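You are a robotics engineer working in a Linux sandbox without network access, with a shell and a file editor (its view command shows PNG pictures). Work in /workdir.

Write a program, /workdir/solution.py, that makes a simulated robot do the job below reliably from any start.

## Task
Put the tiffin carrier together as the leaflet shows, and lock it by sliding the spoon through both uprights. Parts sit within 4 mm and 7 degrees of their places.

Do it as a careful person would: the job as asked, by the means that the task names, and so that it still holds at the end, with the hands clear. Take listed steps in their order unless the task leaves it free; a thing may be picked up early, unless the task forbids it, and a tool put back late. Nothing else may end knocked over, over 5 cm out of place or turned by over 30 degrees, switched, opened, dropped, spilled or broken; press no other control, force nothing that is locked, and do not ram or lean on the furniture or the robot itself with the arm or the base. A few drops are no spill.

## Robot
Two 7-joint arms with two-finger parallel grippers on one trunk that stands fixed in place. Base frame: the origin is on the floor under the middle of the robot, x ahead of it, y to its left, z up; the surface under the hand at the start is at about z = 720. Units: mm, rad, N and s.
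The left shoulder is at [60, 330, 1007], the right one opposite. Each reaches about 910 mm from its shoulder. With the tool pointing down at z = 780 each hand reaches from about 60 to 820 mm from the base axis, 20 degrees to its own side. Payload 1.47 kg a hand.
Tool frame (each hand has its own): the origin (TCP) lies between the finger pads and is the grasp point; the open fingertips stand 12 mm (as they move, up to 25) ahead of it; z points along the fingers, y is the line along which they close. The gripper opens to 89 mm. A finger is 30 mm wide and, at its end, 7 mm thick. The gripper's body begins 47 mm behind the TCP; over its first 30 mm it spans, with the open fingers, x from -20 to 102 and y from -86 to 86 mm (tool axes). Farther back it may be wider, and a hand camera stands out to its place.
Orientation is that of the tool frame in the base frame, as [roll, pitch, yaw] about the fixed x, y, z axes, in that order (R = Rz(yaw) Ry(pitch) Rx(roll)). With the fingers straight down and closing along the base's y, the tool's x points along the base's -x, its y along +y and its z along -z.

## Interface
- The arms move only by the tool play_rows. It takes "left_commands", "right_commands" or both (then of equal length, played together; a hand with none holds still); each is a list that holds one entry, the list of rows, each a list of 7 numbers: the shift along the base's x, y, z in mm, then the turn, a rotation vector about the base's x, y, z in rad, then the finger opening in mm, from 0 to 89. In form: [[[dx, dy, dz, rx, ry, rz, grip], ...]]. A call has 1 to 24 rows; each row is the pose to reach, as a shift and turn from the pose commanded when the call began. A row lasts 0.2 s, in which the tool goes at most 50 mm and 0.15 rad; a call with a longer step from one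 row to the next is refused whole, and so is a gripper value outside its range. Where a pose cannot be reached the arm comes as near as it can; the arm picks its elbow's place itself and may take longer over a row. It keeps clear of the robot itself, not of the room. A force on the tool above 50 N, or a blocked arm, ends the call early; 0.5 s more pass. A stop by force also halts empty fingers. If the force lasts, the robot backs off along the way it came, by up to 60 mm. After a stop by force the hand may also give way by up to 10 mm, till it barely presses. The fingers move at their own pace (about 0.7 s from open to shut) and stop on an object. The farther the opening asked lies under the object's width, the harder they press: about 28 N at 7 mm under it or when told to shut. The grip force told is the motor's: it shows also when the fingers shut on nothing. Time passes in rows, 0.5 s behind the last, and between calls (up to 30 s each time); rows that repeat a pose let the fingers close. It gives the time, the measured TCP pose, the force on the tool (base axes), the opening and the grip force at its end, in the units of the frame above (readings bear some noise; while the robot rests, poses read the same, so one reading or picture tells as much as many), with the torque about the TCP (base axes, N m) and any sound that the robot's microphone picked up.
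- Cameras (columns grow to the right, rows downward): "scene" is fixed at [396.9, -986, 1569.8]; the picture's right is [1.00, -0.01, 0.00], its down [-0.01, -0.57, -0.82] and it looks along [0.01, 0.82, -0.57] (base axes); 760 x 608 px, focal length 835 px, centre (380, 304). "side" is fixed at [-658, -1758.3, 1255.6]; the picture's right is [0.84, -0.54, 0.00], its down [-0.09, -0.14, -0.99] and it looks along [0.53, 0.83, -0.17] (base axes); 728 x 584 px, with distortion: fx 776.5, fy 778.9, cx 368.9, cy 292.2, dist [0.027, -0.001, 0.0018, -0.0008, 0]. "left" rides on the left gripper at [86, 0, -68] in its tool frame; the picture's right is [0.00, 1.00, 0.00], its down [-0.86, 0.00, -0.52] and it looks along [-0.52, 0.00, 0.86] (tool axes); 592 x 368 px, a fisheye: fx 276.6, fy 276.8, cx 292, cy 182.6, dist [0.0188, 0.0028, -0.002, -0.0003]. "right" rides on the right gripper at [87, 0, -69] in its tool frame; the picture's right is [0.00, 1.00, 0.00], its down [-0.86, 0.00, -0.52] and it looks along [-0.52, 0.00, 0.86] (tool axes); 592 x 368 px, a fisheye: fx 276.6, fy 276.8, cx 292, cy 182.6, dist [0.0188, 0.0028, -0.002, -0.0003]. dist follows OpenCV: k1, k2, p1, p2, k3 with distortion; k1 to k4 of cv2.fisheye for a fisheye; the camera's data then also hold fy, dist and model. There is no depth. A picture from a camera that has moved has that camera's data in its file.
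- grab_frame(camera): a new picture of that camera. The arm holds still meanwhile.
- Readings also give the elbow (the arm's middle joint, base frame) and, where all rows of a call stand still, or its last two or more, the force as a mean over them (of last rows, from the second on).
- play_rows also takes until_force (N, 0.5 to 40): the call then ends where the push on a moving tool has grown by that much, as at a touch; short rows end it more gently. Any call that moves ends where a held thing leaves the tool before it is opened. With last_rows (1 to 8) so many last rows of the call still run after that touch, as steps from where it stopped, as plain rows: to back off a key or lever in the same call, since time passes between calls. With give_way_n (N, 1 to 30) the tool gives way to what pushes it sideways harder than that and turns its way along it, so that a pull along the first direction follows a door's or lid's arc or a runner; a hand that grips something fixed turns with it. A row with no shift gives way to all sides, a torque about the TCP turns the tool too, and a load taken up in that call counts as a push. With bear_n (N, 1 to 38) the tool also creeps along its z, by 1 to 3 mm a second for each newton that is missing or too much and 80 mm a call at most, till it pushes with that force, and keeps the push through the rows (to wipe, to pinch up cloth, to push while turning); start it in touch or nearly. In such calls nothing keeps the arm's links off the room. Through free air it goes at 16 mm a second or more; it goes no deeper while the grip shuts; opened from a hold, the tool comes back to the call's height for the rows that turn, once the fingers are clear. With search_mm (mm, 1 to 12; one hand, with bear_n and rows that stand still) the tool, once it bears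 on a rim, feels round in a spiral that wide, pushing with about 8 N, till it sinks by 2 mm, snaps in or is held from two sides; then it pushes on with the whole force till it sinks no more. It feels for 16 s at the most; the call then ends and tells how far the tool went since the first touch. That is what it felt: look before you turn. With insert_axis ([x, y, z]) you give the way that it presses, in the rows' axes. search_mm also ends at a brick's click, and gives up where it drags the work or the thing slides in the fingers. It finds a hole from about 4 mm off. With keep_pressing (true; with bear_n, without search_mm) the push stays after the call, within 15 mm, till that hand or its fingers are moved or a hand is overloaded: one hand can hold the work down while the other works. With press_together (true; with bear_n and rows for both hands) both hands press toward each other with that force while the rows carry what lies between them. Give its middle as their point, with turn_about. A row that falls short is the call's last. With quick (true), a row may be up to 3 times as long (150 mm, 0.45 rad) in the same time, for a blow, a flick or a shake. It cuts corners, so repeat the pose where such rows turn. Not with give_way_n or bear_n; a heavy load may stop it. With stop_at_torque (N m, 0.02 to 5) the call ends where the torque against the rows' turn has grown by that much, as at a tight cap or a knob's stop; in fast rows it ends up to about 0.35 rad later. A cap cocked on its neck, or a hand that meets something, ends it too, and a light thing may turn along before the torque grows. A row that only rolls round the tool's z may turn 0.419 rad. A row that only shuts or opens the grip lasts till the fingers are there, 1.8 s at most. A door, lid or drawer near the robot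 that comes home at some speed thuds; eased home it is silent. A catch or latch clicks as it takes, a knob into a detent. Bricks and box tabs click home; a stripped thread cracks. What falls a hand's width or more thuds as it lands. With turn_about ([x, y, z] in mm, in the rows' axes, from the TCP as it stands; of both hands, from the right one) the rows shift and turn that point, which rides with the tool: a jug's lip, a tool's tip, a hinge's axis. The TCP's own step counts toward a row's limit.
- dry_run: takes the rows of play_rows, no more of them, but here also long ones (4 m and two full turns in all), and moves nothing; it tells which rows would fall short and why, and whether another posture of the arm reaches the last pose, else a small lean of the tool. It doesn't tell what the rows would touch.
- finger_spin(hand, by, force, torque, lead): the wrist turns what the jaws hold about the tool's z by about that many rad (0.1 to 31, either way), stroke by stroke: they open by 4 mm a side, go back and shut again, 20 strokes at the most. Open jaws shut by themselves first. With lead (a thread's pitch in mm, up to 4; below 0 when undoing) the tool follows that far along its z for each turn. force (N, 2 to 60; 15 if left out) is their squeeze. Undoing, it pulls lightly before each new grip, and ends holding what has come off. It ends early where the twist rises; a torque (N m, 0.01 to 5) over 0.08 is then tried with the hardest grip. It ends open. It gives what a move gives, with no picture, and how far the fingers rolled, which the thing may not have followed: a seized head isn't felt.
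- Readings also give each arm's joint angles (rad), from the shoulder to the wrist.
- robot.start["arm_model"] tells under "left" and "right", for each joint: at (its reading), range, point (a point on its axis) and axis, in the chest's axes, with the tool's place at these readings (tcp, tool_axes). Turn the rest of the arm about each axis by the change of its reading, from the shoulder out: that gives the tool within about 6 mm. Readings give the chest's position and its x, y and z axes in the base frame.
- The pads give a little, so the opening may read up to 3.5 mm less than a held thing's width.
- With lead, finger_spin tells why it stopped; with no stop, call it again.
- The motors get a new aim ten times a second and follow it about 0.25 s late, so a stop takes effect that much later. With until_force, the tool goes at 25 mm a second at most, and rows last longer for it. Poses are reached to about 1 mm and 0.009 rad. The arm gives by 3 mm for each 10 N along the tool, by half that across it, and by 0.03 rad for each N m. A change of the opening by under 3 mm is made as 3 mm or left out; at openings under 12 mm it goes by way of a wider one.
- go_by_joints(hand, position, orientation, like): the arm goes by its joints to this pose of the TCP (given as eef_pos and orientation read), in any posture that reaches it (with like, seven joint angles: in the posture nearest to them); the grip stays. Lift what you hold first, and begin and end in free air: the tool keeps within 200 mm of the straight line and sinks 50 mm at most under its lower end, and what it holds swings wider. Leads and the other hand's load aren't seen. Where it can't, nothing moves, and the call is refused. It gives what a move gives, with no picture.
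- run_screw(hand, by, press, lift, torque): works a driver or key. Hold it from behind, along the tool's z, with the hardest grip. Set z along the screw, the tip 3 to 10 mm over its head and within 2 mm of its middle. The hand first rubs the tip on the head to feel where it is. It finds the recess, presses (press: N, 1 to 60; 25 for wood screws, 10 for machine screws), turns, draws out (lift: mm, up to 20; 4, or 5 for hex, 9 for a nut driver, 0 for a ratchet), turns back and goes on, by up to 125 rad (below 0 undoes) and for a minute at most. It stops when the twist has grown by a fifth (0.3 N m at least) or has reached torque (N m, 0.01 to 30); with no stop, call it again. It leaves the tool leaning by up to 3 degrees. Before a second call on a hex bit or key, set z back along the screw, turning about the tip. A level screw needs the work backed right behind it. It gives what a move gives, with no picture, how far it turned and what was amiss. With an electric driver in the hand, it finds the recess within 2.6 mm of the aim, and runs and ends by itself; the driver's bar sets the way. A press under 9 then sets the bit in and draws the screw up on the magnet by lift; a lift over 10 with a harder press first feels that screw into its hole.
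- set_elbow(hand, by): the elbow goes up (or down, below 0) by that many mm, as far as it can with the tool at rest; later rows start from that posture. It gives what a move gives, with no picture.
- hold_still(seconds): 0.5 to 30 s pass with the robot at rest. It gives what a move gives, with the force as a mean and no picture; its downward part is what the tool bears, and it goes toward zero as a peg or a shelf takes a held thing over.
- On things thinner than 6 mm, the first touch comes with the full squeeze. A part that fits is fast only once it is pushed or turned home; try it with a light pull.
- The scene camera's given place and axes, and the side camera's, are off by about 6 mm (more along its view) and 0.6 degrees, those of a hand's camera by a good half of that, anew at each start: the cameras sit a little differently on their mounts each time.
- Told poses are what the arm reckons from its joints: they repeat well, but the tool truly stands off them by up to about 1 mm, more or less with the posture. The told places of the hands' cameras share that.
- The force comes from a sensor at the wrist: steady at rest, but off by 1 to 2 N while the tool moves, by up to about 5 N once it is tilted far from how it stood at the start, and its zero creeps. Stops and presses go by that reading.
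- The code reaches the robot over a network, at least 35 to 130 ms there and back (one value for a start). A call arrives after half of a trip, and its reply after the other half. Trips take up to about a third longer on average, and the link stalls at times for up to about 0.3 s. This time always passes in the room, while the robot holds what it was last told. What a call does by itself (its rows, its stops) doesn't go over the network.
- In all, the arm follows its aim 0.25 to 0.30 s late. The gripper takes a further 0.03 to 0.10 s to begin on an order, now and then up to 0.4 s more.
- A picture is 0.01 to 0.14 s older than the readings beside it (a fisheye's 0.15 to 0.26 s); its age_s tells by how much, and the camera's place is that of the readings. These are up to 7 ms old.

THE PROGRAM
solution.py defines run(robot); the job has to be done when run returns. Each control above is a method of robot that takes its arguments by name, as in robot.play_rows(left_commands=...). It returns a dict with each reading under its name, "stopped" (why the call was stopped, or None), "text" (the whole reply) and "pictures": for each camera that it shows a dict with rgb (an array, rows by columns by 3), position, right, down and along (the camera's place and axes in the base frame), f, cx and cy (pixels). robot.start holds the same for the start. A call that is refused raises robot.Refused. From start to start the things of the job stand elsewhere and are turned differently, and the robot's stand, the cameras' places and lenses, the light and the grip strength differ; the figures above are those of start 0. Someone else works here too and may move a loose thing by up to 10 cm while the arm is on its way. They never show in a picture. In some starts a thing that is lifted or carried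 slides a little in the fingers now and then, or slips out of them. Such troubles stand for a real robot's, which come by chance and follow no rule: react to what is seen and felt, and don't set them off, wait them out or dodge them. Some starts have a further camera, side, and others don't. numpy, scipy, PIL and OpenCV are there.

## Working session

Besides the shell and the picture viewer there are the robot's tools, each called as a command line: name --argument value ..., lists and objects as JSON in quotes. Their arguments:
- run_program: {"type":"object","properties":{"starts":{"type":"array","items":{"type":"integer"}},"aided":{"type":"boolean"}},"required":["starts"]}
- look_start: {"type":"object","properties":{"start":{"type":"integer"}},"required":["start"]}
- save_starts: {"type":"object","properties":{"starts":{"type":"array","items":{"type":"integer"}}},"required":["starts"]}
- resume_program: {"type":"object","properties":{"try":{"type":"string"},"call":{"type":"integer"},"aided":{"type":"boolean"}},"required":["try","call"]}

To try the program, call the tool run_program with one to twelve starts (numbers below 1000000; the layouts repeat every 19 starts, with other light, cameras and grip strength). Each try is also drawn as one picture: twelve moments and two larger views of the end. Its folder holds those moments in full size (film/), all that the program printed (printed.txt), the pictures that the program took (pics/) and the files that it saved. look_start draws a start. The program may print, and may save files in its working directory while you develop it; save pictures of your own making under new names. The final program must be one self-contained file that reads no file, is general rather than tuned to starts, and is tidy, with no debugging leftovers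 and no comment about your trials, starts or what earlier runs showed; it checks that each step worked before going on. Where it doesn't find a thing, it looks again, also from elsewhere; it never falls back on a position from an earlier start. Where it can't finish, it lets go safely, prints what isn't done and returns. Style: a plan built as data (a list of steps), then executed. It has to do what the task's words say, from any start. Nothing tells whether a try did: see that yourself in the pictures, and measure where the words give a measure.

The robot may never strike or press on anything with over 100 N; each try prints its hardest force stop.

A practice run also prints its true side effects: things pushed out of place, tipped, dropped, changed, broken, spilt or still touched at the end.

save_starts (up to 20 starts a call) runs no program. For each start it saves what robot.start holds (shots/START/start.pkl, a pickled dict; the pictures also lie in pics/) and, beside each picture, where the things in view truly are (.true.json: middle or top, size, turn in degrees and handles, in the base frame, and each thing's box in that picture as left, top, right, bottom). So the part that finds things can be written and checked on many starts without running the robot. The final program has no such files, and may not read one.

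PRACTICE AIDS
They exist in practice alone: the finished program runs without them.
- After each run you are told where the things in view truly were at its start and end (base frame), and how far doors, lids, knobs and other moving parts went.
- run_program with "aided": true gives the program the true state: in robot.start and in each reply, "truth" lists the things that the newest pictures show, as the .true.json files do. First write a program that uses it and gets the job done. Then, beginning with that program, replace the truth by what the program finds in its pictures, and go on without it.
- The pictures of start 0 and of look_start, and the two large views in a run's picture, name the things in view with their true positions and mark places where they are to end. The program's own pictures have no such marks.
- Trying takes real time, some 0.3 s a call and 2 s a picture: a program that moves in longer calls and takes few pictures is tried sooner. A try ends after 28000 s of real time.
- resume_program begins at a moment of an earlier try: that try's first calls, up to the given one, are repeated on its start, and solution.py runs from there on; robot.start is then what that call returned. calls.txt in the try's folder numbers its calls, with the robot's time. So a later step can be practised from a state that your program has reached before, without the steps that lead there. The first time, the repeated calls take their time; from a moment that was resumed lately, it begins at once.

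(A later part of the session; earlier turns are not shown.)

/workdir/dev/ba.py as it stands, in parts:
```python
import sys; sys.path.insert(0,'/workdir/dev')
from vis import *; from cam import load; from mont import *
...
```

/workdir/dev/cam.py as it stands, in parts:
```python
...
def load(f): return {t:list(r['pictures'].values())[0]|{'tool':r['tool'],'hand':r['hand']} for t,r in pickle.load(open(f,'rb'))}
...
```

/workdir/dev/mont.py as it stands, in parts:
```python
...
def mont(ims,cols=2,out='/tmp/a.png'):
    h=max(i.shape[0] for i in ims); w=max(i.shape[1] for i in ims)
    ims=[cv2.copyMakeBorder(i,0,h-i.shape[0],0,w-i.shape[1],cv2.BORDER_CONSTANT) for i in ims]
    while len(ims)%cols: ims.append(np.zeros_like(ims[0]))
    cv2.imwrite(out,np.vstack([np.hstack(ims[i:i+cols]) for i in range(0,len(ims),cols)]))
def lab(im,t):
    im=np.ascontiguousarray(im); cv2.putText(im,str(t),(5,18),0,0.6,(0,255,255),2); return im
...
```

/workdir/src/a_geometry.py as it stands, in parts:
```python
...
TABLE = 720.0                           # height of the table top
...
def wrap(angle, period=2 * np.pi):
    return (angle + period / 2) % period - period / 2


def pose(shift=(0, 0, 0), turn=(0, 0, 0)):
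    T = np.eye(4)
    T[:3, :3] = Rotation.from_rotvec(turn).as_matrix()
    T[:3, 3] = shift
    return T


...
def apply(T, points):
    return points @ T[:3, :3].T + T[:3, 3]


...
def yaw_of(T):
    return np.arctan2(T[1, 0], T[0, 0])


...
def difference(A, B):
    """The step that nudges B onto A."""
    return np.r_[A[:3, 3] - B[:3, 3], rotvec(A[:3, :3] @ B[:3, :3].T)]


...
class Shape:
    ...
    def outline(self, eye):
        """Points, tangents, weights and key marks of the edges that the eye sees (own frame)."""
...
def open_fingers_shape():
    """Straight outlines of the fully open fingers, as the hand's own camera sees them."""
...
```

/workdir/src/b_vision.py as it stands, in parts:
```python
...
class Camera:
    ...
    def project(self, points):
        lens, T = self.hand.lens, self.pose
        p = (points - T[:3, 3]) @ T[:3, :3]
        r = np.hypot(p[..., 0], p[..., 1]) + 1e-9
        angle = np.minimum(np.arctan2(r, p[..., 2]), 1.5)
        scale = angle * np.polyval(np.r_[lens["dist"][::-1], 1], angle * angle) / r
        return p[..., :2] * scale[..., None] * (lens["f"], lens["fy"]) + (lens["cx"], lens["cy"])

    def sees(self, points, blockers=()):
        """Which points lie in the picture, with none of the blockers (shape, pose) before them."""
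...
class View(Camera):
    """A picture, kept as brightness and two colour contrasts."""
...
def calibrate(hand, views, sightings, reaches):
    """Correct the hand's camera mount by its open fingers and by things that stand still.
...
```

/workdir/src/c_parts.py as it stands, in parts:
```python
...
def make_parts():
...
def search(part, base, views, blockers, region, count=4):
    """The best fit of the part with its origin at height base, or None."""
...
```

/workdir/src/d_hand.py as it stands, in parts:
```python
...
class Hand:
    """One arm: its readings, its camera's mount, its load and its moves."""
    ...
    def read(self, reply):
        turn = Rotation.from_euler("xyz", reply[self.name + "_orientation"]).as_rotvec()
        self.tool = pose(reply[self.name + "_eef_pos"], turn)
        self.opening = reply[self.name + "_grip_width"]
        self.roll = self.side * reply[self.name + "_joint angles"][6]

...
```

```bash
cd /workdir; cat src/b_vision.py; cat src/c_parts.py
```

```text
# ---------------------------------------------------------------- pictures

class Camera:
    """A hand's fisheye camera at one pose of the tool."""

    def __init__(self, hand, tool):
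        self.hand, self.tool = hand, tool
        self.own = [(hand_shape(hand.opening), tool)]           # what rides along and blocks the view
        self.load = [(hand.held.shape, tool @ hand.hold)] if hand.held else []

    @property
    def pose(self):
        return self.tool @ self.hand.mount

    def project(self, points):
        lens, T = self.hand.lens, self.pose
        p = (points - T[:3, 3]) @ T[:3, :3]
        r = np.hypot(p[..., 0], p[..., 1]) + 1e-9
        angle = np.minimum(np.arctan2(r, p[..., 2]), 1.5)
        scale = angle * np.polyval(np.r_[lens["dist"][::-1], 1], angle * angle) / r
        return p[..., :2] * scale[..., None] * (lens["f"], lens["fy"]) + (lens["cx"], lens["cy"])

    def sees(self, points, blockers=()):
        """Which points lie in the picture, with none of the blockers (shape, pose) before them."""
        lens, pixels = self.hand.lens, self.project(points)
        seen = ((pixels > 3) & (pixels < np.subtract(lens["rgb"].shape[1::-1], 4))).all(1)
        seen &= norm(pixels - (lens["cx"], lens["cy"]), axis=1) < 1.04 * lens["f"]
        for shape, T in blockers:
            back = inv(T)
            seen[seen] = ~shape.hides(apply(back, points[seen]), apply(back, self.pose[:3, 3]))
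        return seen


class View(Camera):
    """A picture, kept as brightness and two colour contrasts."""

    CHANNELS = np.array([[0.33, 0.34, 0.33], [0.9, 0, -0.9], [-0.5, 1, -0.5]])

    def __init__(self, hand, rgb):
        super().__init__(hand, hand.tool)
        self.rgb = rgb
        pixels = rgb[10:230:4, 60:-60:4].reshape(-1, 3)
        self.table_colour = np.median(pixels[pixels.sum(1) >= np.median(pixels.sum(1))], axis=0) + 1
        contrasts = (rgb * (165 / self.table_colour.mean())) @ self.CHANNELS.T
        self.image = cv2.GaussianBlur(contrasts.astype(np.float32), (0, 0), 0.7)

    def sample(self, pixels, how=cv2.INTER_LINEAR):
        return cv2.remap(self.image, pixels.astype(np.float32), None, how, borderMode=cv2.BORDER_REPLICATE)

    def nearest_edges(self, pixels, normals, reach):
        """Offset along each normal of the likeliest edge, and its strength from 0 to 1."""
        span = np.ceil(2.5 * reach + 1.5)
        steps = np.arange(-span, span + 0.1, 0.5)
        across = pixels[:, None] + steps[:, None] * normals[:, None]
        along = (normals[:, ::-1] * (1, -1))[:, None]
        before, middle, after = (self.sample(across + k * along, cv2.INTER_CUBIC) for k in (-1.2, 0, 1.2))
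        profile = (before + middle + after) / 3
        slope = norm(profile[:, 2:] - profile[:, :-2], axis=2)
        sideways = norm(after - before, axis=2)[:, 2:-2] / 2.4
        a, b, c, steps = slope[:, :-2], slope[:, 1:-1], slope[:, 2:], steps[2:-2]
        strength = ((b >= a) & (b > c)) * b * b / (b * b + 16 + 4 * sideways * sideways)
        best = np.arange(len(pixels)), (strength * np.exp(-0.5 * (steps / reach) ** 2)).argmax(1)
        a, b, c = a[best], b[best], c[best]
        return steps[best[1]] + np.clip(0.25 * (a - c) / (a - 2 * b + c - 1e-9), -0.25, 0.25), strength[best]


class Match:
    """A shape's visible edges at one pose, each paired with an edge of the picture."""

    def __init__(self, shape, T, view, reach, blockers):
        eye = view.pose[:3, 3]
        points, tangents, weights, key = shape.outline(apply(inv(T), eye))
        points = apply(T, points)
        seen = view.sees(points, blockers)
        self.points, self.weights, self.key = points[seen], weights[seen], key[seen]
        self.offsets = self.trust = self.agreement = np.zeros(0)
        self.slopes = np.zeros((0, 3))
        if not seen.any():
            return
        self.pixels = view.project(self.points)
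        motion = np.stack([view.project(self.points + 0.01 * axis) - self.pixels for axis in np.eye(3)], 1) / 0.01
        along = np.einsum("nij,ni->nj", motion, tangents[seen] @ T[:3, :3].T)
        normals = unit(along[:, ::-1] * (1, -1))
        self.weights = self.weights * np.minimum(norm(along, axis=1), 1.5) / 1.5
        self.slopes = np.einsum("nij,nj->ni", motion, normals)
        self.offsets, strength = view.nearest_edges(self.pixels, normals, reach)
        self.trust = self.weights * strength / (1 + (self.offsets / (0.7 * reach)) ** 2)
        self.agreement = self.weights * strength * np.exp(-0.5 * (self.offsets / reach) ** 2)

    def jacobian(self, centre):
        """Pixels per shift of the points and per turn about centre."""
        return np.hstack([self.slopes, np.cross(self.points - centre, self.slopes)])


@dataclass
class Fit:
    pose: np.ndarray
    score: float                        # share of the visible edges that the pictures confirm
    key_score: float                    # the same for the key edges
    seen: float                         # how much of the edges is in view

    @property
    def merit(self):
        return (self.score + self.key_score) / 2


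def rate(shape, T, views, blockers, reach=1.0):
    matches = [Match(shape, T, view, reach, blockers(view)) for view in views]
    weights, agreement, key = (np.concatenate([getattr(m, name) for m in matches])
                               for name in ("weights", "agreement", "key"))
    return Fit(T, agreement.sum() / (weights.sum() + 3), agreement[key].sum() / (weights[key].sum() + 1),
               weights.sum())


def fit(shape, start, views, blockers, spread, reaches=(3, 2, 1.5, 1, 1, 1)):
    """Move the shape onto the pictures' edges; spread says how far each coordinate may stray."""
    T, prior = start, np.diag(1 / np.square(spread))
    for reach in reaches:
        H, b = prior.copy(), prior @ difference(start, T)
        for view in views:
            match = Match(shape, T, view, reach, blockers(view))
            J = match.jacobian(T[:3, 3])
            H += J.T @ (J * match.trust[:, None]) / reach ** 2
            b += J.T @ (match.trust * match.offsets) / reach ** 2
        T = nudged(T, np.linalg.solve(H, b))
    return rate(shape, T, views, blockers)


def calibrate(hand, views, sightings, reaches):
    """Correct the hand's camera mount by its open fingers and by things that stand still.

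    A sighting is (shape, pose, blockers); the thing's place and yaw are left free.
    """
    fingers, free = open_fingers_shape(), [0, 1, 5]
    prior = np.diag(1 / np.square([5, 5, 8, 0.007, 0.007, 0.007]))

    def mount_jacobian(match, view):
        return -match.jacobian(view.pose[:3, 3]) @ np.kron(np.eye(2), view.pose[:3, :3])

    for reach in reaches:
        error = inv(hand.told_mount) @ hand.mount
        H, b = prior.copy(), -prior @ difference(error, np.eye(4))
        for view in views:
            match = Match(fingers, view.tool, view, reach, ())
            J, trust = mount_jacobian(match, view), match.trust / len(views) / reach ** 2
            H += J.T @ (J * trust[:, None])
            b += J.T @ (trust * match.offsets)
        for shape, T, blockers in sightings:
            T = fit(shape, T, views, blockers, ON_TABLE, (2, reach)).pose
            joint_H, joint_b = np.diag([0] * 6 + [0.01, 0.01, 10]), np.zeros(9)
            for view in views:
                match = Match(shape, T, view, reach, blockers(view))
                J = np.hstack([mount_jacobian(match, view), match.jacobian(T[:3, 3])[:, free]])
                joint_H += 0.1 * J.T @ (J * match.trust[:, None])
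                joint_b += 0.1 * J.T @ (match.trust * match.offsets)
            coupling = joint_H[:6, 6:] @ inv(joint_H[6:, 6:])
            H += joint_H[:6, :6] - coupling @ joint_H[6:, :6]
            b += joint_b[:6] - coupling @ joint_b[6:]
        step = np.linalg.solve(H, b)
        hand.mount = hand.mount @ pose(step[:3], step[3:])


ON_TABLE = (8, 8, 0.02, 1e-4, 1e-4, 0.15)           # spreads for fit
LOOSE = (6, 6, 6, 0.12, 0.12, 0.15)
GRID, DIRECTIONS = 2.0, 12                          # cell size and edge directions of a search


def edge_maps(views, xs, ys, z):
    """For each edge direction, how much the views agree on an edge at each cell of a level plane."""
    cells = np.stack([*np.meshgrid(xs, ys), np.full((len(ys), len(xs)), z)], -1)
    total, count = np.zeros((DIRECTIONS, len(ys), len(xs)), np.float32), 0.5
    for view in views:
        coarse = cells[::4, ::4]
        rays = view.pose[:3, 3] - coarse
        usable = view.sees(coarse.reshape(-1, 3), view.own + view.load).reshape(coarse.shape[:2])
        usable = (usable * np.clip(4 * (unit(rays)[..., 2] - 0.4), 0, 1)).astype(np.float32)
        usable = cv2.resize(cv2.erode(usable, np.ones((3, 3))), cells.shape[1::-1])
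        flat = view.sample(view.project(cells))
        gx, gy = (cv2.Sobel(flat, cv2.CV_32F, i, 1 - i, scale=0.125) for i in (1, 0))
        xx, yy, xy = (gx * gx).sum(2), (gy * gy).sum(2), (gx * gy).sum(2)
        facing = np.arctan2(2 * xy, xx - yy) / 2
        strength = (xx + yy) / (xx + yy + 25)
        for k in range(DIRECTIONS):
            edge = cv2.dilate(strength * np.cos(facing - k * np.pi / DIRECTIONS) ** 12, np.ones((2, 2)))
            total[k] += usable * (cv2.GaussianBlur(edge, (0, 0), 0.7) - cv2.blur(edge, (13, 13)))
        count = count + usable
    return total / count


def plan_peaks(plan, base, yaws, views, region, count):
    """The poses in region (x0, x1, y0, y1) whose level edges show best in the views.

    plan lists (height above base, points, normals' angles) in the thing's own frame.
    """
    margin = 52
    xs = np.arange(region[0] - margin * GRID, region[1] + margin * GRID, GRID)
    ys = np.arange(region[2] - margin * GRID, region[3] + margin * GRID, GRID)
    maps = [edge_maps(views, xs, ys, base + height) for height, _, _ in plan]
    rows, columns = len(ys) - 2 * margin, len(xs) - 2 * margin
    best, best_yaw = np.full((rows, columns), -np.inf, np.float32), np.zeros((rows, columns))
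    for yaw in yaws:
        total = np.zeros((rows, columns), np.float32)
        for edges, (_, points, normals) in zip(maps, plan):
            cells = np.rint(points @ level((0, 0, 0), yaw)[:2, :2].T / GRID).astype(int) + margin
            bins = np.rint((normals + yaw) * DIRECTIONS / np.pi).astype(int) % DIRECTIONS
            for (i, j), k in zip(cells, bins):
                total += edges[k, j:j + rows, i:i + columns]
        best_yaw[total > best] = yaw
        best = np.maximum(best, total)
    peaks = []
    for _ in range(count):
        j, i = np.unravel_index(best.argmax(), best.shape)
        peaks.append(level((xs[i + margin] - GRID / 2, ys[j + margin] - GRID / 2, base), best_yaw[j, i]))
        best[max(j - 9, 0):j + 10, max(i - 9, 0):i + 10] = -np.inf
    return peaks


def colour_at(points, views):
    """The name of the colour that the views show at the points."""
    shades = []
    for view in views:
        pixels = np.rint(view.project(points[view.sees(points, view.own + view.load)])).astype(int)
        shades.append(np.log((view.rgb[pixels[:, 1], pixels[:, 0]] + 4.0) / view.table_colour))
    shades = np.vstack(shades)
    if not len(shades):
        return None
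    red, green, blue = shades.T
    tints = {"red": red - green - 0.5 * np.abs(green - blue), "green": green - red - 0.08,
             "yellow": 0.8 * (green - blue)}
    name = max(tints, key=lambda tint: np.percentile(tints[tint], 65))
    if np.percentile(tints[name], 65) > 0.14:
        return name
    return "black" if np.median(shades.mean(1)) < -1.0 else "steel"


# ---------------------------------------------------------------- the parts

def circle_plan(radius, height):
    angles = np.linspace(0, 2 * np.pi, int(8 + radius), endpoint=False)
    return height, radius * np.column_stack([np.cos(angles), np.sin(angles)]), angles


def bar_plan(start, end, half_width, height):
    along, across = np.arange(start + 2, end, 6.0), np.arange(1 - half_width, half_width, 5.0)
    sides = [(x, k * half_width) for x in along for k in (-1, 1)]
    ends = [(x, y) for x in (start, end) for y in across]
    return height, np.array(sides + ends), np.array([np.pi / 2] * len(sides) + [0] * len(ends))


@dataclass(eq=False)
class Part:
    name: str
    shape: Shape
    plan: list                          # level edges to search for, see plan_peaks
    round_plan: bool                    # whether these look the same at any yaw
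    period: float                       # the turn after which the part looks the same; 0 for any turn
    colour: str = None
    colour_points: np.ndarray = None
    grasps: tuple = ()                  # tool poses in the part's frame
    opening: float = 0.0                # of the fingers on their way to it
    width: tuple = (0, 0)               # range of the opening when it is held
    lies_at: tuple = (0.0,)             # heights of its origin above the table when it lies loose
    pose: np.ndarray = None             # where it was last seen

    def twins(self, T):
        """All poses at which the part would look as it does at T."""
        turns = np.arange(0, 2 * np.pi - 1e-6, self.period or np.pi / 6)
        return [T @ level((0, 0, 0), turn) for turn in turns]


def make_tin(name, height, colour):
    _, rim, _ = circle_plan(51, height)
    wall = np.vstack([np.column_stack([rim, np.full(len(rim), z)]) for z in (height - 20, height - 28)])
    grasps = tuple(pointing_down((0, side * 51, height - 1), 0) for side in (-1, 1))
    return Part(name, tin_shape(height), [circle_plan(50.5, height)], True, np.pi, colour, wall, grasps, 34, (1.5, 12))


def make_parts():
    bowl = circle_plan(21, 1)
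    bowl = 1, bowl[1] * (1, 2 / 3) + (BOWL_X, 0), np.arctan2(1.5 * np.sin(bowl[2]), np.cos(bowl[2]))
    spoon_grasps = tuple(pointing_down((BOWL_X + 2, 0, 1), 0, -np.radians(lean)) @ pose((0, 0, -14))
                         for lean in (14, 9, 24))
    parts = [
        Part("frame", frame_shape(), [circle_plan(46, 3)], True, np.pi),
        make_tin("deep tin", 62, "green"),
        make_tin("medium tin", 52, "yellow"),
        make_tin("shallow tin", 42, "red"),
        Part("lid", lid_shape(), [circle_plan(52.6, 8), circle_plan(10.5, 22)], True, 0, "black",
             np.array([(x, y, 22.0) for x in (-4, 0, 4) for y in (-4, 0, 4)]),
             (pointing_down((0, 0, 35.5), 0),), 46, (16, 25)),
        Part("handle", handle_shape(), [bar_plan(-68, 68, 14, 22), bar_plan(-38, 38, 8, 65)], False, np.pi, "black",
             np.array([(x, 0, 65.0) for x in range(-30, 31, 5)]), (pointing_down((0, 0, 76), 0),), 44, (11, 19)),
        Part("spoon", spoon_shape(), [bar_plan(SPOON_TIP_X, 50, 4, 1), bowl], False, 2 * np.pi,
             grasps=spoon_grasps, opening=46, width=(22, 31), lies_at=(25.6, 3.0)),
    ]
    return {part.name: part for part in parts}


def search(part, base, views, blockers, region, count=4):
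    """The best fit of the part with its origin at height base, or None."""
    yaws = [0.0] if part.round_plan else np.arange(0, part.period, 0.04)
    fits = []
    for T in plan_peaks(part.plan, base, yaws, views, region, count):
        if part.colour and colour_at(apply(T, part.colour_points), views) != part.colour:
            continue
        if part.round_plan and part.period:
            T = best_yaw(part.shape, T, views, blockers)
        fits.append(fit(part.shape, T, views, blockers, ON_TABLE))
    return max(fits, key=lambda f: f.merit, default=None)


def best_yaw(shape, T, views, blockers):
    nearest = sorted((view for view in views if view.sees(T[None, :3, 3])[0]), key=lambda view: gap(view.pose, T))
    turns = [T @ level((0, 0, 0), yaw) for yaw in np.arange(0, np.pi, 0.06)]
    return max(turns, key=lambda turned: rate(shape, turned, nearest[:3] or views, blockers, 2.0).key_score)
```

```bash
cd /workdir; cat src/d_hand.py; cat /tmp/exp.py; cat dev/mont.py; cat dev/phys.py; cat dev/base.py
```

```text
# ---------------------------------------------------------------- the hands

CARRY_Z = 1005.0                        # the TCP's height at which any load clears the uprights
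LONGEST_REACH = 646.0                   # from the shoulder to the wrist


class Hand:
    """One arm: its readings, its camera's mount, its load and its moves."""

    def __init__(self, robot, name):
        self.robot, self.name = robot, name
        self.side = 1 if name == "left" else -1
        self.shoulder = np.add(robot.start["chest position"], robot.start["arm_model"][name]["point"][0])
        self.read(robot.start)
        self.aim, self.grip = self.tool, self.opening       # as last commanded
        self.held, self.hold = None, None                   # the load and its pose in the tool frame
        self.lens = robot.start["pictures"][name]
        axes = np.column_stack([self.lens[axis] for axis in ("right", "down", "along")])
        self.told_mount = self.mount = inv(self.tool) @ pose(self.lens["position"], rotvec(axes))
        self.rest = pointing_down((300, self.side * 540 + 20, 1060), -self.side * 1.4)

    def read(self, reply):
        turn = Rotation.from_euler("xyz", reply[self.name + "_orientation"]).as_rotvec()
        self.tool = pose(reply[self.name + "_eef_pos"], turn)
        self.opening = reply[self.name + "_grip_width"]
        self.roll = self.side * reply[self.name + "_joint angles"][6]

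    def picture(self):
        return View(self, self.robot.grab_frame(camera=self.name)["pictures"][self.name]["rgb"])

    def bearing(self, T):
        return np.arctan2(*(T[:2, 3] - self.shoulder[:2])[::-1])

    def wrist(self, T):
        back = T[:3, 3] - 247 * T[:3, 2]
        out = back - self.shoulder
        return back - 76 * unit(out - (out @ T[:3, 2]) * T[:3, 2])

    def strain(self, T):
        """How awkward a tool pose is for this arm; infinite if out of reach."""
        reach = norm(self.wrist(T) - self.shoulder)
        if not 135 < reach < LONGEST_REACH:
            return np.inf
        roll = abs(wrap(yaw_of(T) - self.bearing(T)))
        return (max(reach - 590, 0) / 30) ** 2 + (max(230 - reach, 0) / 40) ** 2 + (max(roll - 2.3, 0) / 0.4) ** 2

    def route(self, waypoints, step, turn_step):
        """Tool poses along straight lines through the waypoints; the wrist rolls the way that is free."""
        here, roll, poses = self.aim, self.roll, []
        for there in waypoints:
            yaws = np.array([yaw_of(here), yaw_of(there)])
            tilts = [rotvec(inv(pointing_down((0, 0, 0), yaw)) @ T) for yaw, T in zip(yaws, (here, there))]
            roll += wrap(yaws[0] - self.bearing(here) - roll)
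            new_roll = roll + wrap(yaws[1] - self.bearing(there) - roll)
            if abs(new_roll) > np.pi and abs(wrap(yaws[1] - yaws[0])) + gap(here, there) / 300 > 0.6:
                new_roll = wrap(new_roll)
            turn = new_roll + self.bearing(there) - roll - self.bearing(here)
            count = int(max(1, np.ceil(gap(here, there) / step),
                            np.ceil((abs(turn) + norm(tilts[1] - tilts[0])) / turn_step)))
            for share in np.arange(1, count + 1) / count:
                position = here[:3, 3] + share * (there[:3, 3] - here[:3, 3])
                tilt = tilts[0] + share * (tilts[1] - tilts[0])
                poses.append(pointing_down(position, yaws[0] + share * turn) @ pose(turn=tilt))
            here, roll = there, new_roll
        return poses

    def commands(self, poses):
        rows = [[*map(float, difference(T, self.aim)), float(self.grip)] for T in poses]
        return {self.name + "_commands": [rows]}

    def can_follow(self, waypoints):
        try:
            reply = self.robot.dry_run(**self.commands(self.route(waypoints, 2000, 1.5)[:24]))
        except self.robot.Refused:
            return False
        return "would fall short" not in reply["text"]

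    def play(self, poses, **options):
        """Play up to 24 rows. True if they ran to their end, False after a touch."""
        reply = self.robot.play_rows(**self.commands(poses), **options)
        self.read(reply)
        stop = reply["stopped"] or ""
        short = "out of reach" in reply["text"]
        if stop or short:
            self.aim = self.tool
        else:                           # take up any drift beyond the motors' own coarseness
            error, coarseness = difference(self.tool, poses[-1]), np.repeat([0.6, 0.005], 3)
            self.aim = nudged(poses[-1], error - np.clip(error, -coarseness, coarseness))
        if self.held and ("left the tool" in stop or self.opening < self.held.width[0]):
            name, self.held = self.held.name, None
            raise Setback(f"the {name} has left the fingers")
        if short or (stop and "as was asked" not in stop):
            raise Setback(f"the {self.name} arm did not get there ({stop or 'out of reach'})")
        return not stop

    def go(self, *waypoints, step=None, touch=None):
        """Move through the waypoints and come to rest. With touch (N), False if something was in the way."""
        poses = self.route(waypoints, step or (35 if self.held else 48), 0.11 if self.held else 0.14)
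        poses += poses[-1:]
        options = {"until_force": touch} if touch else {}
        return all(self.play(poses[i:i + 20], **options) for i in range(0, len(poses), 20))

    def over(self, T):
        """Waypoints that lead straight up, across at carrying height and to above T."""
        if norm(T[:2, 3] - self.aim[:2, 3]) < 12 and norm(difference(T, self.aim)[3:]) < 0.2:
            return []
        return [self.within_reach(at_height(here, max(here[2, 3], CARRY_Z))) for here in (self.aim, T)]

    def within_reach(self, T):
        """T, drawn toward the shoulder if it is too far out."""
        inward = np.r_[unit(self.shoulder[:2] - T[:2, 3]), 0]
        while norm(self.wrist(T) - self.shoulder) > LONGEST_REACH and norm(self.shoulder[:2] - T[:2, 3]) > 300:
            T = pose(4 * inward) @ T
        return T

    def travel(self, T):
        self.go(*self.over(T), T)

        self.grip = opening
        self.play([self.aim] * 2)

    def park(self):
        if gap(self.aim, self.rest) > 20:
            self.travel(self.rest)


SURVEY = {"left": [(400, 430, 225), (520, 330, 120), (480, 130, 290)], "right": [(400, -300, 135), (520, -200, 240), (480, 0, 70)]}
def run(robot):
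    import pickle
    hands=[Hand(robot,n) for n in ('left','right')]; log=[]
    hands[1].park()
    for h in hands:
        for x,y,yaw in SURVEY[h.name]:
            T=pointing_down((x,y,1060),np.radians(yaw)); ok=h.can_follow(h.over(T)+[T])
            if not ok: print('dry',ok)
            h.travel(T); v=h.picture(); log.append((h.name,h.tool,v.rgb,h.opening))
        h.park()
    pickle.dump((robot.start,log),open('survey.pkl','wb'))
import pickle,cv2,numpy as np,sys
def mont(ims,cols=2,out='/tmp/a.png'):
    h=max(i.shape[0] for i in ims); w=max(i.shape[1] for i in ims)
    ims=[cv2.copyMakeBorder(i,0,h-i.shape[0],0,w-i.shape[1],cv2.BORDER_CONSTANT) for i in ims]
    while len(ims)%cols: ims.append(np.zeros_like(ims[0]))
    cv2.imwrite(out,np.vstack([np.hstack(ims[i:i+cols]) for i in range(0,len(ims),cols)]))
def lab(im,t):
    im=np.ascontiguousarray(im); cv2.putText(im,str(t),(5,18),0,0.6,(0,255,255),2); return im
if __name__=='__main__':
    log=pickle.load(open(sys.argv[1],'rb')); tags=sys.argv[3:]; sc=float(sys.argv[2])
    ims=[lab(cv2.resize(list(r['pictures'].values())[0]['rgb'][:,:,::-1],None,fx=sc,fy=sc,interpolation=cv2.INTER_CUBIC),t) for t,r in log if t in tags or not tags]
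    mont(ims,max(1,int(1800/ims[0].shape[1])))

Z=np.array([0,0,1.])
def ev(a): return np.array([np.cos(a),np.sin(a),0])
def run(robot):
    L=Arm(robot,'left'); Rr=Arm(robot,'right'); T=things(robot.start)
    def st(a,tag):
        r=a.move(a.cp,hold=2); r=a.shot(tag); T.update(things(r)); t=T[tag.split('_')[0]]; f=T['frame']
        print(tag,'p',a.p,'w',a.w,a.gf,'F',a.F,a.T,'|',t['centre'],t['yaw'],t['tilt'],'|',f['centre'],f['yaw'],f['tilt'])
    def best(a,p,yaws): return min(yaws,key=lambda y:abs(abs(wrap(y-a.az(p)))-1.5))
    def park(a): a.move([a.cp[0],a.cp[1],1030]); a.move([380,a.sg*380,1050],down(a.sg*-2.2))
    Rr.move([380,-380,1080],down(rad(120)))
    for a,n,h,base in ((L,'deep',62,3),(Rr,'medium',52,59),(L,'shallow',42,105)):
        c=np.array([*T[n]['centre'][:2],720.]); y=rad(T[n]['yaw']); yaw=best(a,c,[y,y+np.pi]); R=down(yaw)
        side=-np.sign(R[:2,1]@(c[:2]-a.sh)); p=c+side*51*R[:,1]+Z*(h-1)
        a.grip=34; a.over(p+Z*50,R); st(a,n+'_above'); a.move(p,step=20); st(a,n+'_down'); a.jaws(0); st(a,n+'_closed')
        a.move(p+Z*30,step=15); st(a,n+'_lift')
        f=np.array([*T['frame']['centre'][:2],720.]); y=rad(T['frame']['yaw']); yaw=min([y,y+np.pi],key=lambda y:np.linalg.norm((f+side*51*down(y)[:,1])[:2]-a.sh)+500*(abs(wrap(y-a.az(f)))>2.7)); R=down(yaw)
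        p=f+side*51*R[:,1]+Z*(h-1)
        a.over(p+Z*210,R,1010); st(a,n+'_hover')
        a.move(p+Z*(198+15.5-h+4),step=8); st(a,n+'_tips')
        a.move(p+Z*(base+10),step=5,until_force=5); st(a,n+'_low')
        a.move(p+Z*(base-3),step=1,until_force=3); st(a,n+'_touch')
        a.jaws(24); st(a,n+'_open'); a.move([*a.cp[:2],970],step=25); st(a,n+'_out'); park(a)
    a=Rr
    for n,zg,base,op in (('lid',35,141,45),('handle',75,149.6,45)):
        c=np.array([*T[n]['centre'][:2],720.]); y=rad(T[n]['yaw']); yaw=best(a,c,[y,y+np.pi]); R=down(yaw); p=c+Z*zg
        a.grip=op; a.over(p+Z*50,R); st(a,n+'_above'); a.move(p,step=20); st(a,n+'_down'); a.jaws(0); st(a,n+'_closed')
        a.move(p+Z*30,step=15); st(a,n+'_lift')
        f=np.array([*T['frame']['centre'][:2],720.]); y=rad(T['frame']['yaw']); R=down(best(a,f,[y,y+np.pi])); p=f+Z*zg
        a.over(p+Z*210,R,1010); st(a,n+'_hover')
        a.move(p+Z*182,step=8); st(a,n+'_tips')
        a.move(p+Z*(base+10),step=5,until_force=5); st(a,n+'_low')
        a.move(p+Z*(base-3),step=1,until_force=3); st(a,n+'_touch')
        a.jaws(op); st(a,n+'_open'); a.move([*a.cp[:2],1010],step=25); st(a,n+'_out')
    park(a)
    a=L; n='spoon'; c=np.array([*T[n]['centre'][:2],720.]); y=rad(T[n]['yaw']); R=down(y); p=c+71.7*ev(y)+Z*(26+14)
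    a.grip=50; a.over(p+Z*50,R); st(a,n+'_above'); a.move(p,step=20); st(a,n+'_down'); a.jaws(0); st(a,n+'_closed')
    a.move(p+Z*30,step=10); st(a,n+'_lift')
    f=np.array([*T['frame']['centre'][:2],720.]); y=rad(T['frame']['yaw']); y=max([y,y+np.pi],key=lambda y:ev(y)[1]); R=down(y)
    p=f+Z*(177+14.4)+ev(y)*(71.7+17.9)
    a.over(p+ev(y)*150,R,1010); st(a,n+'_front')
    Rr.look(f+Z*177+ev(y)*75,210,np.degrees(y)+90,-25,'spoon_watch',up=1020)
    for s in (130,100,50,20,10,0):
        a.move(p+ev(y)*s,step=3,until_force=3); st(a,n+'_in%d'%s); Rr.shot('spoon_w%d'%s)
    a.jaws(45); st(a,n+'_open'); a.move([*a.cp[:2],1010],step=25); st(a,n+'_out'); Rr.shot('spoon_wend')
    save()
import numpy as np, cv2, pickle, time
from scipy.spatial.transform import Rotation as Rot
rad=np.radians
def wrap(a): return (a+np.pi)%(2*np.pi)-np.pi
def rz(a): return Rot.from_rotvec([0,0,a]).as_matrix()
def down(yaw, lean=0.0, roll=0.0):
    x=np.array([np.cos(yaw),np.sin(yaw),0]); z=np.array([0,0,-1.0]); y=np.cross(z,x)
    return np.column_stack([x,y,z])@Rot.from_rotvec([roll,lean,0]).as_matrix()
LOG=[]
class Arm:
    def __init__(s,robot,name):
        s.robot=robot; s.name=name; s.read(robot.start); s.grip=89.0; s.cp,s.cR=s.p,s.R
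        s.sh=np.array([60,330 if name=='left' else -330.]); s.sg=1 if name=='left' else -1
    def read(s,r):
        s.last=r; n=s.name
        s.p=np.array(r[n+'_eef_pos'],float); s.R=Rot.from_euler('xyz',r[n+'_orientation']).as_matrix()
        s.q=np.array(r[n+'_joint angles']); s.w=r[n+'_grip_width']; s.F=np.array(r[n+'_wrist_force']); s.T=np.array(r[n+'_torque']); s.gf=r[n+'_grasp_force']
    def az(s,p): return np.arctan2(p[1]-s.sh[1],p[0]-s.sh[0])
    def split(s,R):
        yaw=np.arctan2(R[1,0]+R[0,1],R[0,0]-R[1,1]); return yaw,Rot.from_matrix(down(yaw).T@R).as_rotvec()
    def play(s,rows,**kw):
        for i in range(0,len(rows),24):
            p0,R0=s.cp,s.cR
            rr=[[float(v) for v in (*(p-p0),*Rot.from_matrix(R@R0.T).as_rotvec(),s.grip)] for p,R in rows[i:i+24]]
            r=s.robot.play_rows(**{s.name+'_commands':[rr]},**kw); s.read(r)
            s.cp,s.cR=rows[i:i+24][-1]
            extra=[l for l in r['text'].split('\n') if not l.startswith(('time','left_','right_','chest','left joints','right joints'))]
            if r['stopped'] or extra: print('   !',r['stopped'],'|',extra,np.round(s.p-s.cp,1))
            if r['stopped'] or np.linalg.norm(s.p-s.cp)>4: s.cp,s.cR=s.p,s.R; break
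        return r
    def move(s,p,R=None,grip=None,step=45,hold=0,**kw):
        p=np.array(p,float); R=s.cR if R is None else R
        if grip is not None: s.grip=grip
        y0,t0=s.split(s.cR); y1,t1=s.split(R)
        g=s.az(s.p)+s.sg*s.q[6]; y0=g+wrap(y0-g); y1=s.az(p)+wrap(y1-s.az(p))
        if abs(wrap(y1-y0))<0.3: y1=y0+wrap(y1-y0)
        n=int(max(1,np.ceil(np.linalg.norm(p-s.cp)/step),np.ceil((abs(y1-y0)+np.linalg.norm(t1-t0))/0.14)))
        rows=[(s.cp+(p-s.cp)*f,down(y0+(y1-y0)*f)@Rot.from_rotvec(t0+(t1-t0)*f).as_matrix()) for f in np.arange(1,n+1)/n]
        return s.play(rows+rows[-1:]*hold,**kw)
    def fine(s,p,R=None,n=2):
        R=s.R if R is None else R
        for i in range(n):
            r=s.move(p,R,hold=1)
            if np.linalg.norm(s.p-p)<0.3: break
        return r
    def jaws(s,g):
        s.grip=g; r=s.robot.play_rows(**{s.name+'_commands':[[[0,0,0,0,0,0,g]]*2]}); s.read(r); return r
    def over(s,p,R,up=1010):
        s.move([s.cp[0],s.cp[1],max(up,s.cp[2])]); s.move([p[0],p[1],max(up,p[2])],R); return s.move(np.array(p,float),R,hold=1)
    def shot(s,tag):
        r=dict(s.robot.grab_frame(camera=s.name)); r['tool']=(s.p.copy(),s.R.copy()); r['hand']=s.name
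        r['pictures'][s.name]['width']=s.w; r['pictures'][s.name]['truth']=r.get('truth'); r['pictures'][s.name]['q']=s.q
        LOG.append((tag,r)); return r
    def look(a,target,dist,yaw,lean,tag,up=0,roll=0):
        R=down(rad(yaw),rad(lean),rad(roll))
        al=R@np.array([-0.52,0,0.86]); al/=np.linalg.norm(al)
        p=np.array(target)-al*dist-R@np.array([86,0,-68.0])
        if up: a.over(p,R,up)
        else: a.move(p,R,hold=2)
        if np.linalg.norm(a.p-p)>2: print(tag,'off',np.round(a.p-p,1),a.q)
        return a.shot(tag)
def things(r): return {t['name'].replace('tiffin','').replace('tin','').strip():t for t in r['truth']}
def save(): pickle.dump(LOG,open('log.pkl','wb'))
```

View /workdir/start0/pics/000_scene.png

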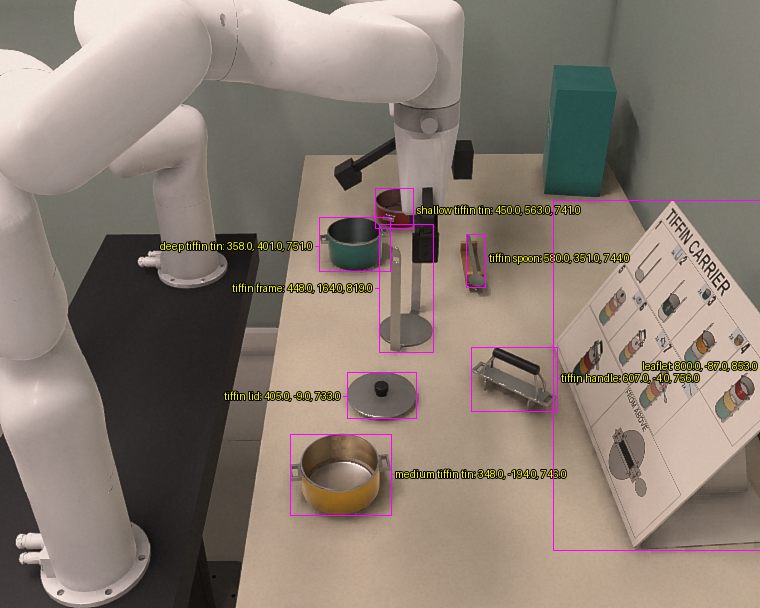

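```bash
cd /workdir; cat > dev/off.py <<'EOF'
import sys,pickle,glob,time
sys.path.insert(0,'/workdir/dev')
src=''.join(open(f).read() for f in sorted(glob.glob('/workdir/src/*.py')))
open('/tmp/sol_all.py','w').write(src)
sys.path.insert(0,'/tmp')
from sol_all import *
from mont import mont,lab
np.set_printoptions(precision=2,suppress=True,linewidth=160)
class Fake:
    class Refused(Exception): pass
    def __init__(s,start): s.start=start
def truth_of(tr):
    out={}
    for t in tr:
        n=t['name'].replace('tiffin','').strip(); out[n]=t
    return out
def load_survey(n):
    start,log=pickle.load(open(f'/workdir/runs/008_start{n}/survey.pkl','rb'))
    rb=Fake(start); hands={k:Hand(rb,k) for k in ('left','right')}; views={'left':[],'right':[]}
    for k,tool,rgb,op in log:
        h=hands[k]; h.tool=tool; h.opening=op; views[k].append(View(h,rgb))
    return start,hands,views
def draw(view,items,sc=2,blockers=None):
    im=cv2.resize(view.rgb[:,:,::-1],None,fx=sc,fy=sc,interpolation=cv2.INTER_CUBIC).copy()
    for shape,T in items:
        p,_,w,key=shape.outline(apply(inv(T),view.pose[:3,3])); p=apply(T,p)
        if not len(p): continue
        s=view.sees(p,blockers(view) if blockers else ())
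        for (u,v),k in zip(view.project(p[s]),key[s]):
            x,y=int(round((u+.5)*sc-.5)),int(round((v+.5)*sc-.5))
            im[y:y+1+(sc>2),x:x+1+(sc>2)]=(255,0,255) if k else (255,255,0)
    return im
EOF
python3 - <<'EOF'
import sys; sys.path.insert(0,'dev')
from off import *
start,hands,views=load_survey(1)
for t in start['truth']: print(t)
mont([lab(v.rgb[:,:,::-1],k) for k in views for v in views[k]],3)
EOF
```

```text
{'name': 'tiffin frame', 'centre': [501.0, 103.0, 819.0], 'size': [122.0, 92.0, 198.0], 'yaw': 149.0, 'tilt': 0, 'foot_top_z': [720.0, 918.0]}
{'name': 'deep tiffin tin', 'centre': [478.0, 272.0, 751.0], 'size': [132.0, 104.0, 62.0], 'yaw': 75.0, 'tilt': 0, 'foot_top_z': [720.0, 782.0]}
{'name': 'medium tiffin tin', 'centre': [521.0, -256.0, 746.0], 'size': [132.0, 104.0, 52.0], 'yaw': 128.0, 'tilt': 0, 'foot_top_z': [720.0, 772.0]}
{'name': 'shallow tiffin tin', 'centre': [479.0, 504.0, 741.0], 'size': [132.0, 104.0, 42.0], 'yaw': 176.0, 'tilt': 0, 'foot_top_z': [720.0, 762.0]}
{'name': 'tiffin lid', 'centre': [421.0, -49.0, 733.0], 'size': [106.0, 106.0, 26.0], 'yaw': 89.0, 'tilt': 0, 'foot_top_z': [720.0, 746.0]}
{'name': 'tiffin handle', 'centre': [574.0, -63.0, 756.0], 'size': [136.0, 40.0, 73.0], 'yaw': -156.0, 'tilt': 0, 'foot_top_z': [720.0, 793.0]}
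{'name': 'tiffin spoon', 'centre': [630.0, 251.0, 744.0], 'size': [187.0, 28.0, 6.0], 'yaw': -90.0, 'tilt': 0, 'foot_top_z': [741.0, 747.0]}
{'name': 'leaflet', 'centre': [805.0, -202.0, 853.0], 'size': [420.0, 193.0, 265.0], 'yaw': -85.0, 'tilt': 0, 'foot_top_z': [720.0, 985.0]}
```

View /tmp/a.png

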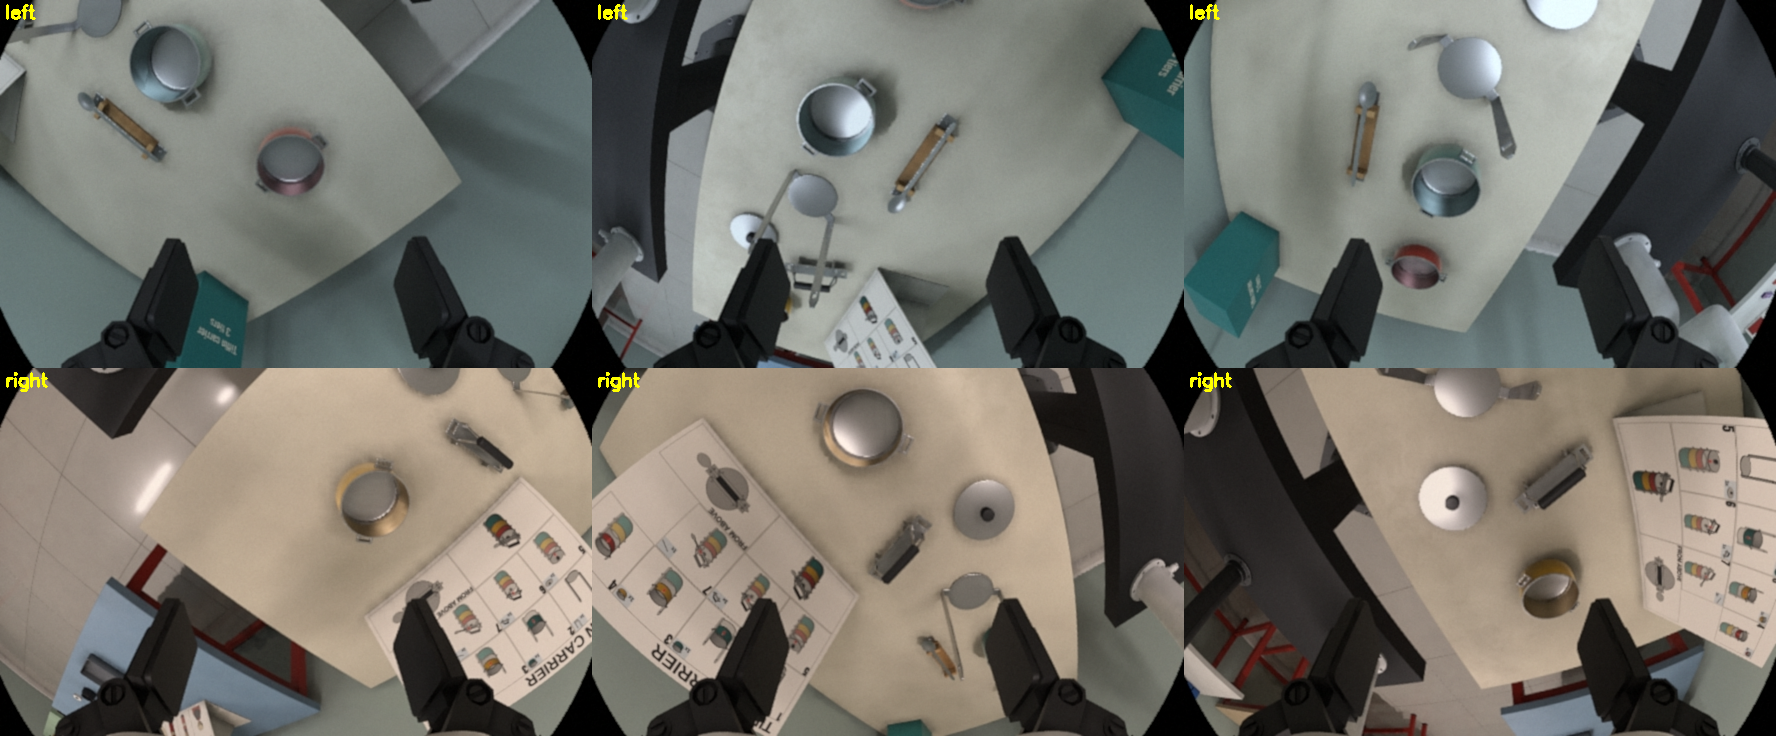

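```bash
cd /workdir; cat > dev/t_search.py <<'EOF'
import sys; sys.path.insert(0,'/workdir/dev')
from off import *
NAMES={'frame':'frame','deep tin':'deep  tin','medium tin':'medium  tin','shallow tin':'shallow  tin','lid':'lid','handle':'handle','spoon':'spoon'}
REGION=(200,950,-450,700)
for n in map(int,sys.argv[1:]):
    start,hands,views=load_survey(n); tr=truth_of(start['truth']); t0=time.process_time()
    for k,h in hands.items():
        calibrate(h,views[k],[],(10,7,5,3,2,1.5,1,1))
        print(n,k,'fingers',difference(inv(h.told_mount)@h.mount,np.eye(4))*[1,1,1,1e3,1e3,1e3])
    allv=views['left']+views['right']; parts=make_parts(); bl=lambda v:v.own
    for p in parts.values():
        t1=time.process_time()
        f=search(p,TABLE+p.lies_at[0],allv,bl,REGION); t=tr[NAMES[p.name]]
        if f is None: print('  ',p.name,'NONE'); continue
        p.pose=f.pose
        print('   %-12s'%p.name,f.pose[:2,3]-t['centre'][:2],'%.1f'%(np.degrees(wrap(yaw_of(f.pose)-np.radians(t['yaw']),p.period or 1e-9))),'score %.2f key %.2f seen %.0f  t %.1f'%(f.score,f.key_score,f.seen,time.process_time()-t1))
    for k,h in hands.items():
        calibrate(h,views[k],[(p.shape,p.pose,bl) for p in parts.values() if p.pose is not None],(2,1.5,1,1,1))
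        print(n,k,'joint',difference(inv(h.told_mount)@h.mount,np.eye(4))*[1,1,1,1e3,1e3,1e3])
    print('time',time.process_time()-t0)
    mont([lab(draw(v,[(p.shape,p.pose) for p in parts.values() if p.pose is not None]+[(open_fingers_shape(),v.tool)],1),k) for k in views for v in views[k]],3,f'/tmp/s{n}.png')
EOF
python3 dev/t_search.py 1 2
```

```text
1 left fingers [-1.37 -2.42  1.76  0.62  2.47  5.66]
1 right fingers [-1.02  1.56  1.68 -0.02 -1.96 -2.01]
   frame        [-0.12 -0.  ] -0.3 score 0.69 key 0.71 seen 585  t 5.6
   deep tin NONE
   medium tin   [-0.3  -0.08] 0.5 score 0.49 key 0.46 seen 344  t 2.0
   shallow tin  [-0.57 -1.22] 0.0 score 0.51 key 0.39 seen 232  t 2.0
   lid NONE
   handle       [0.31 0.51] -0.3 score 0.58 key 0.46 seen 404  t 3.5
   spoon        [-0.55 -0.38] 0.4 score 0.67 key 0.63 seen 300  t 4.0
1 left joint [-1.52 -2.65  1.85 -1.69  3.59  5.23]
1 right joint [-0.91  1.43  1.72 -1.27 -2.69 -1.54]
time 23.037813841
2 left fingers [-1.18  2.71 -3.12 -1.1   0.79  1.06]
2 right fingers [-0.44  0.47 -1.05  0.87 -2.66 -4.44]
   frame        [ 0.16 -1.08] -0.2 score 0.70 key 0.72 seen 755  t 5.6
   deep tin NONE
   medium tin   [-0.02 -0.32] 0.6 score 0.56 key 0.47 seen 282  t 1.9
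   shallow tin  [ 1.84 -2.56] -1.5 score 0.56 key 0.48 seen 230  t 2.0
   lid NONE
   handle       [-257.42   45.29] 13.9 score 0.32 key 0.21 seen 425  t 3.8
   spoon        [ 0.35 -1.39] 0.1 score 0.71 key 0.65 seen 313  t 4.2
2 left joint [-0.98  2.49 -3.06 -3.2  -0.67  1.32]
2 right joint [-0.27  0.73 -1.15  3.33 -3.89 -4.21]
time 23.554908699000002
```

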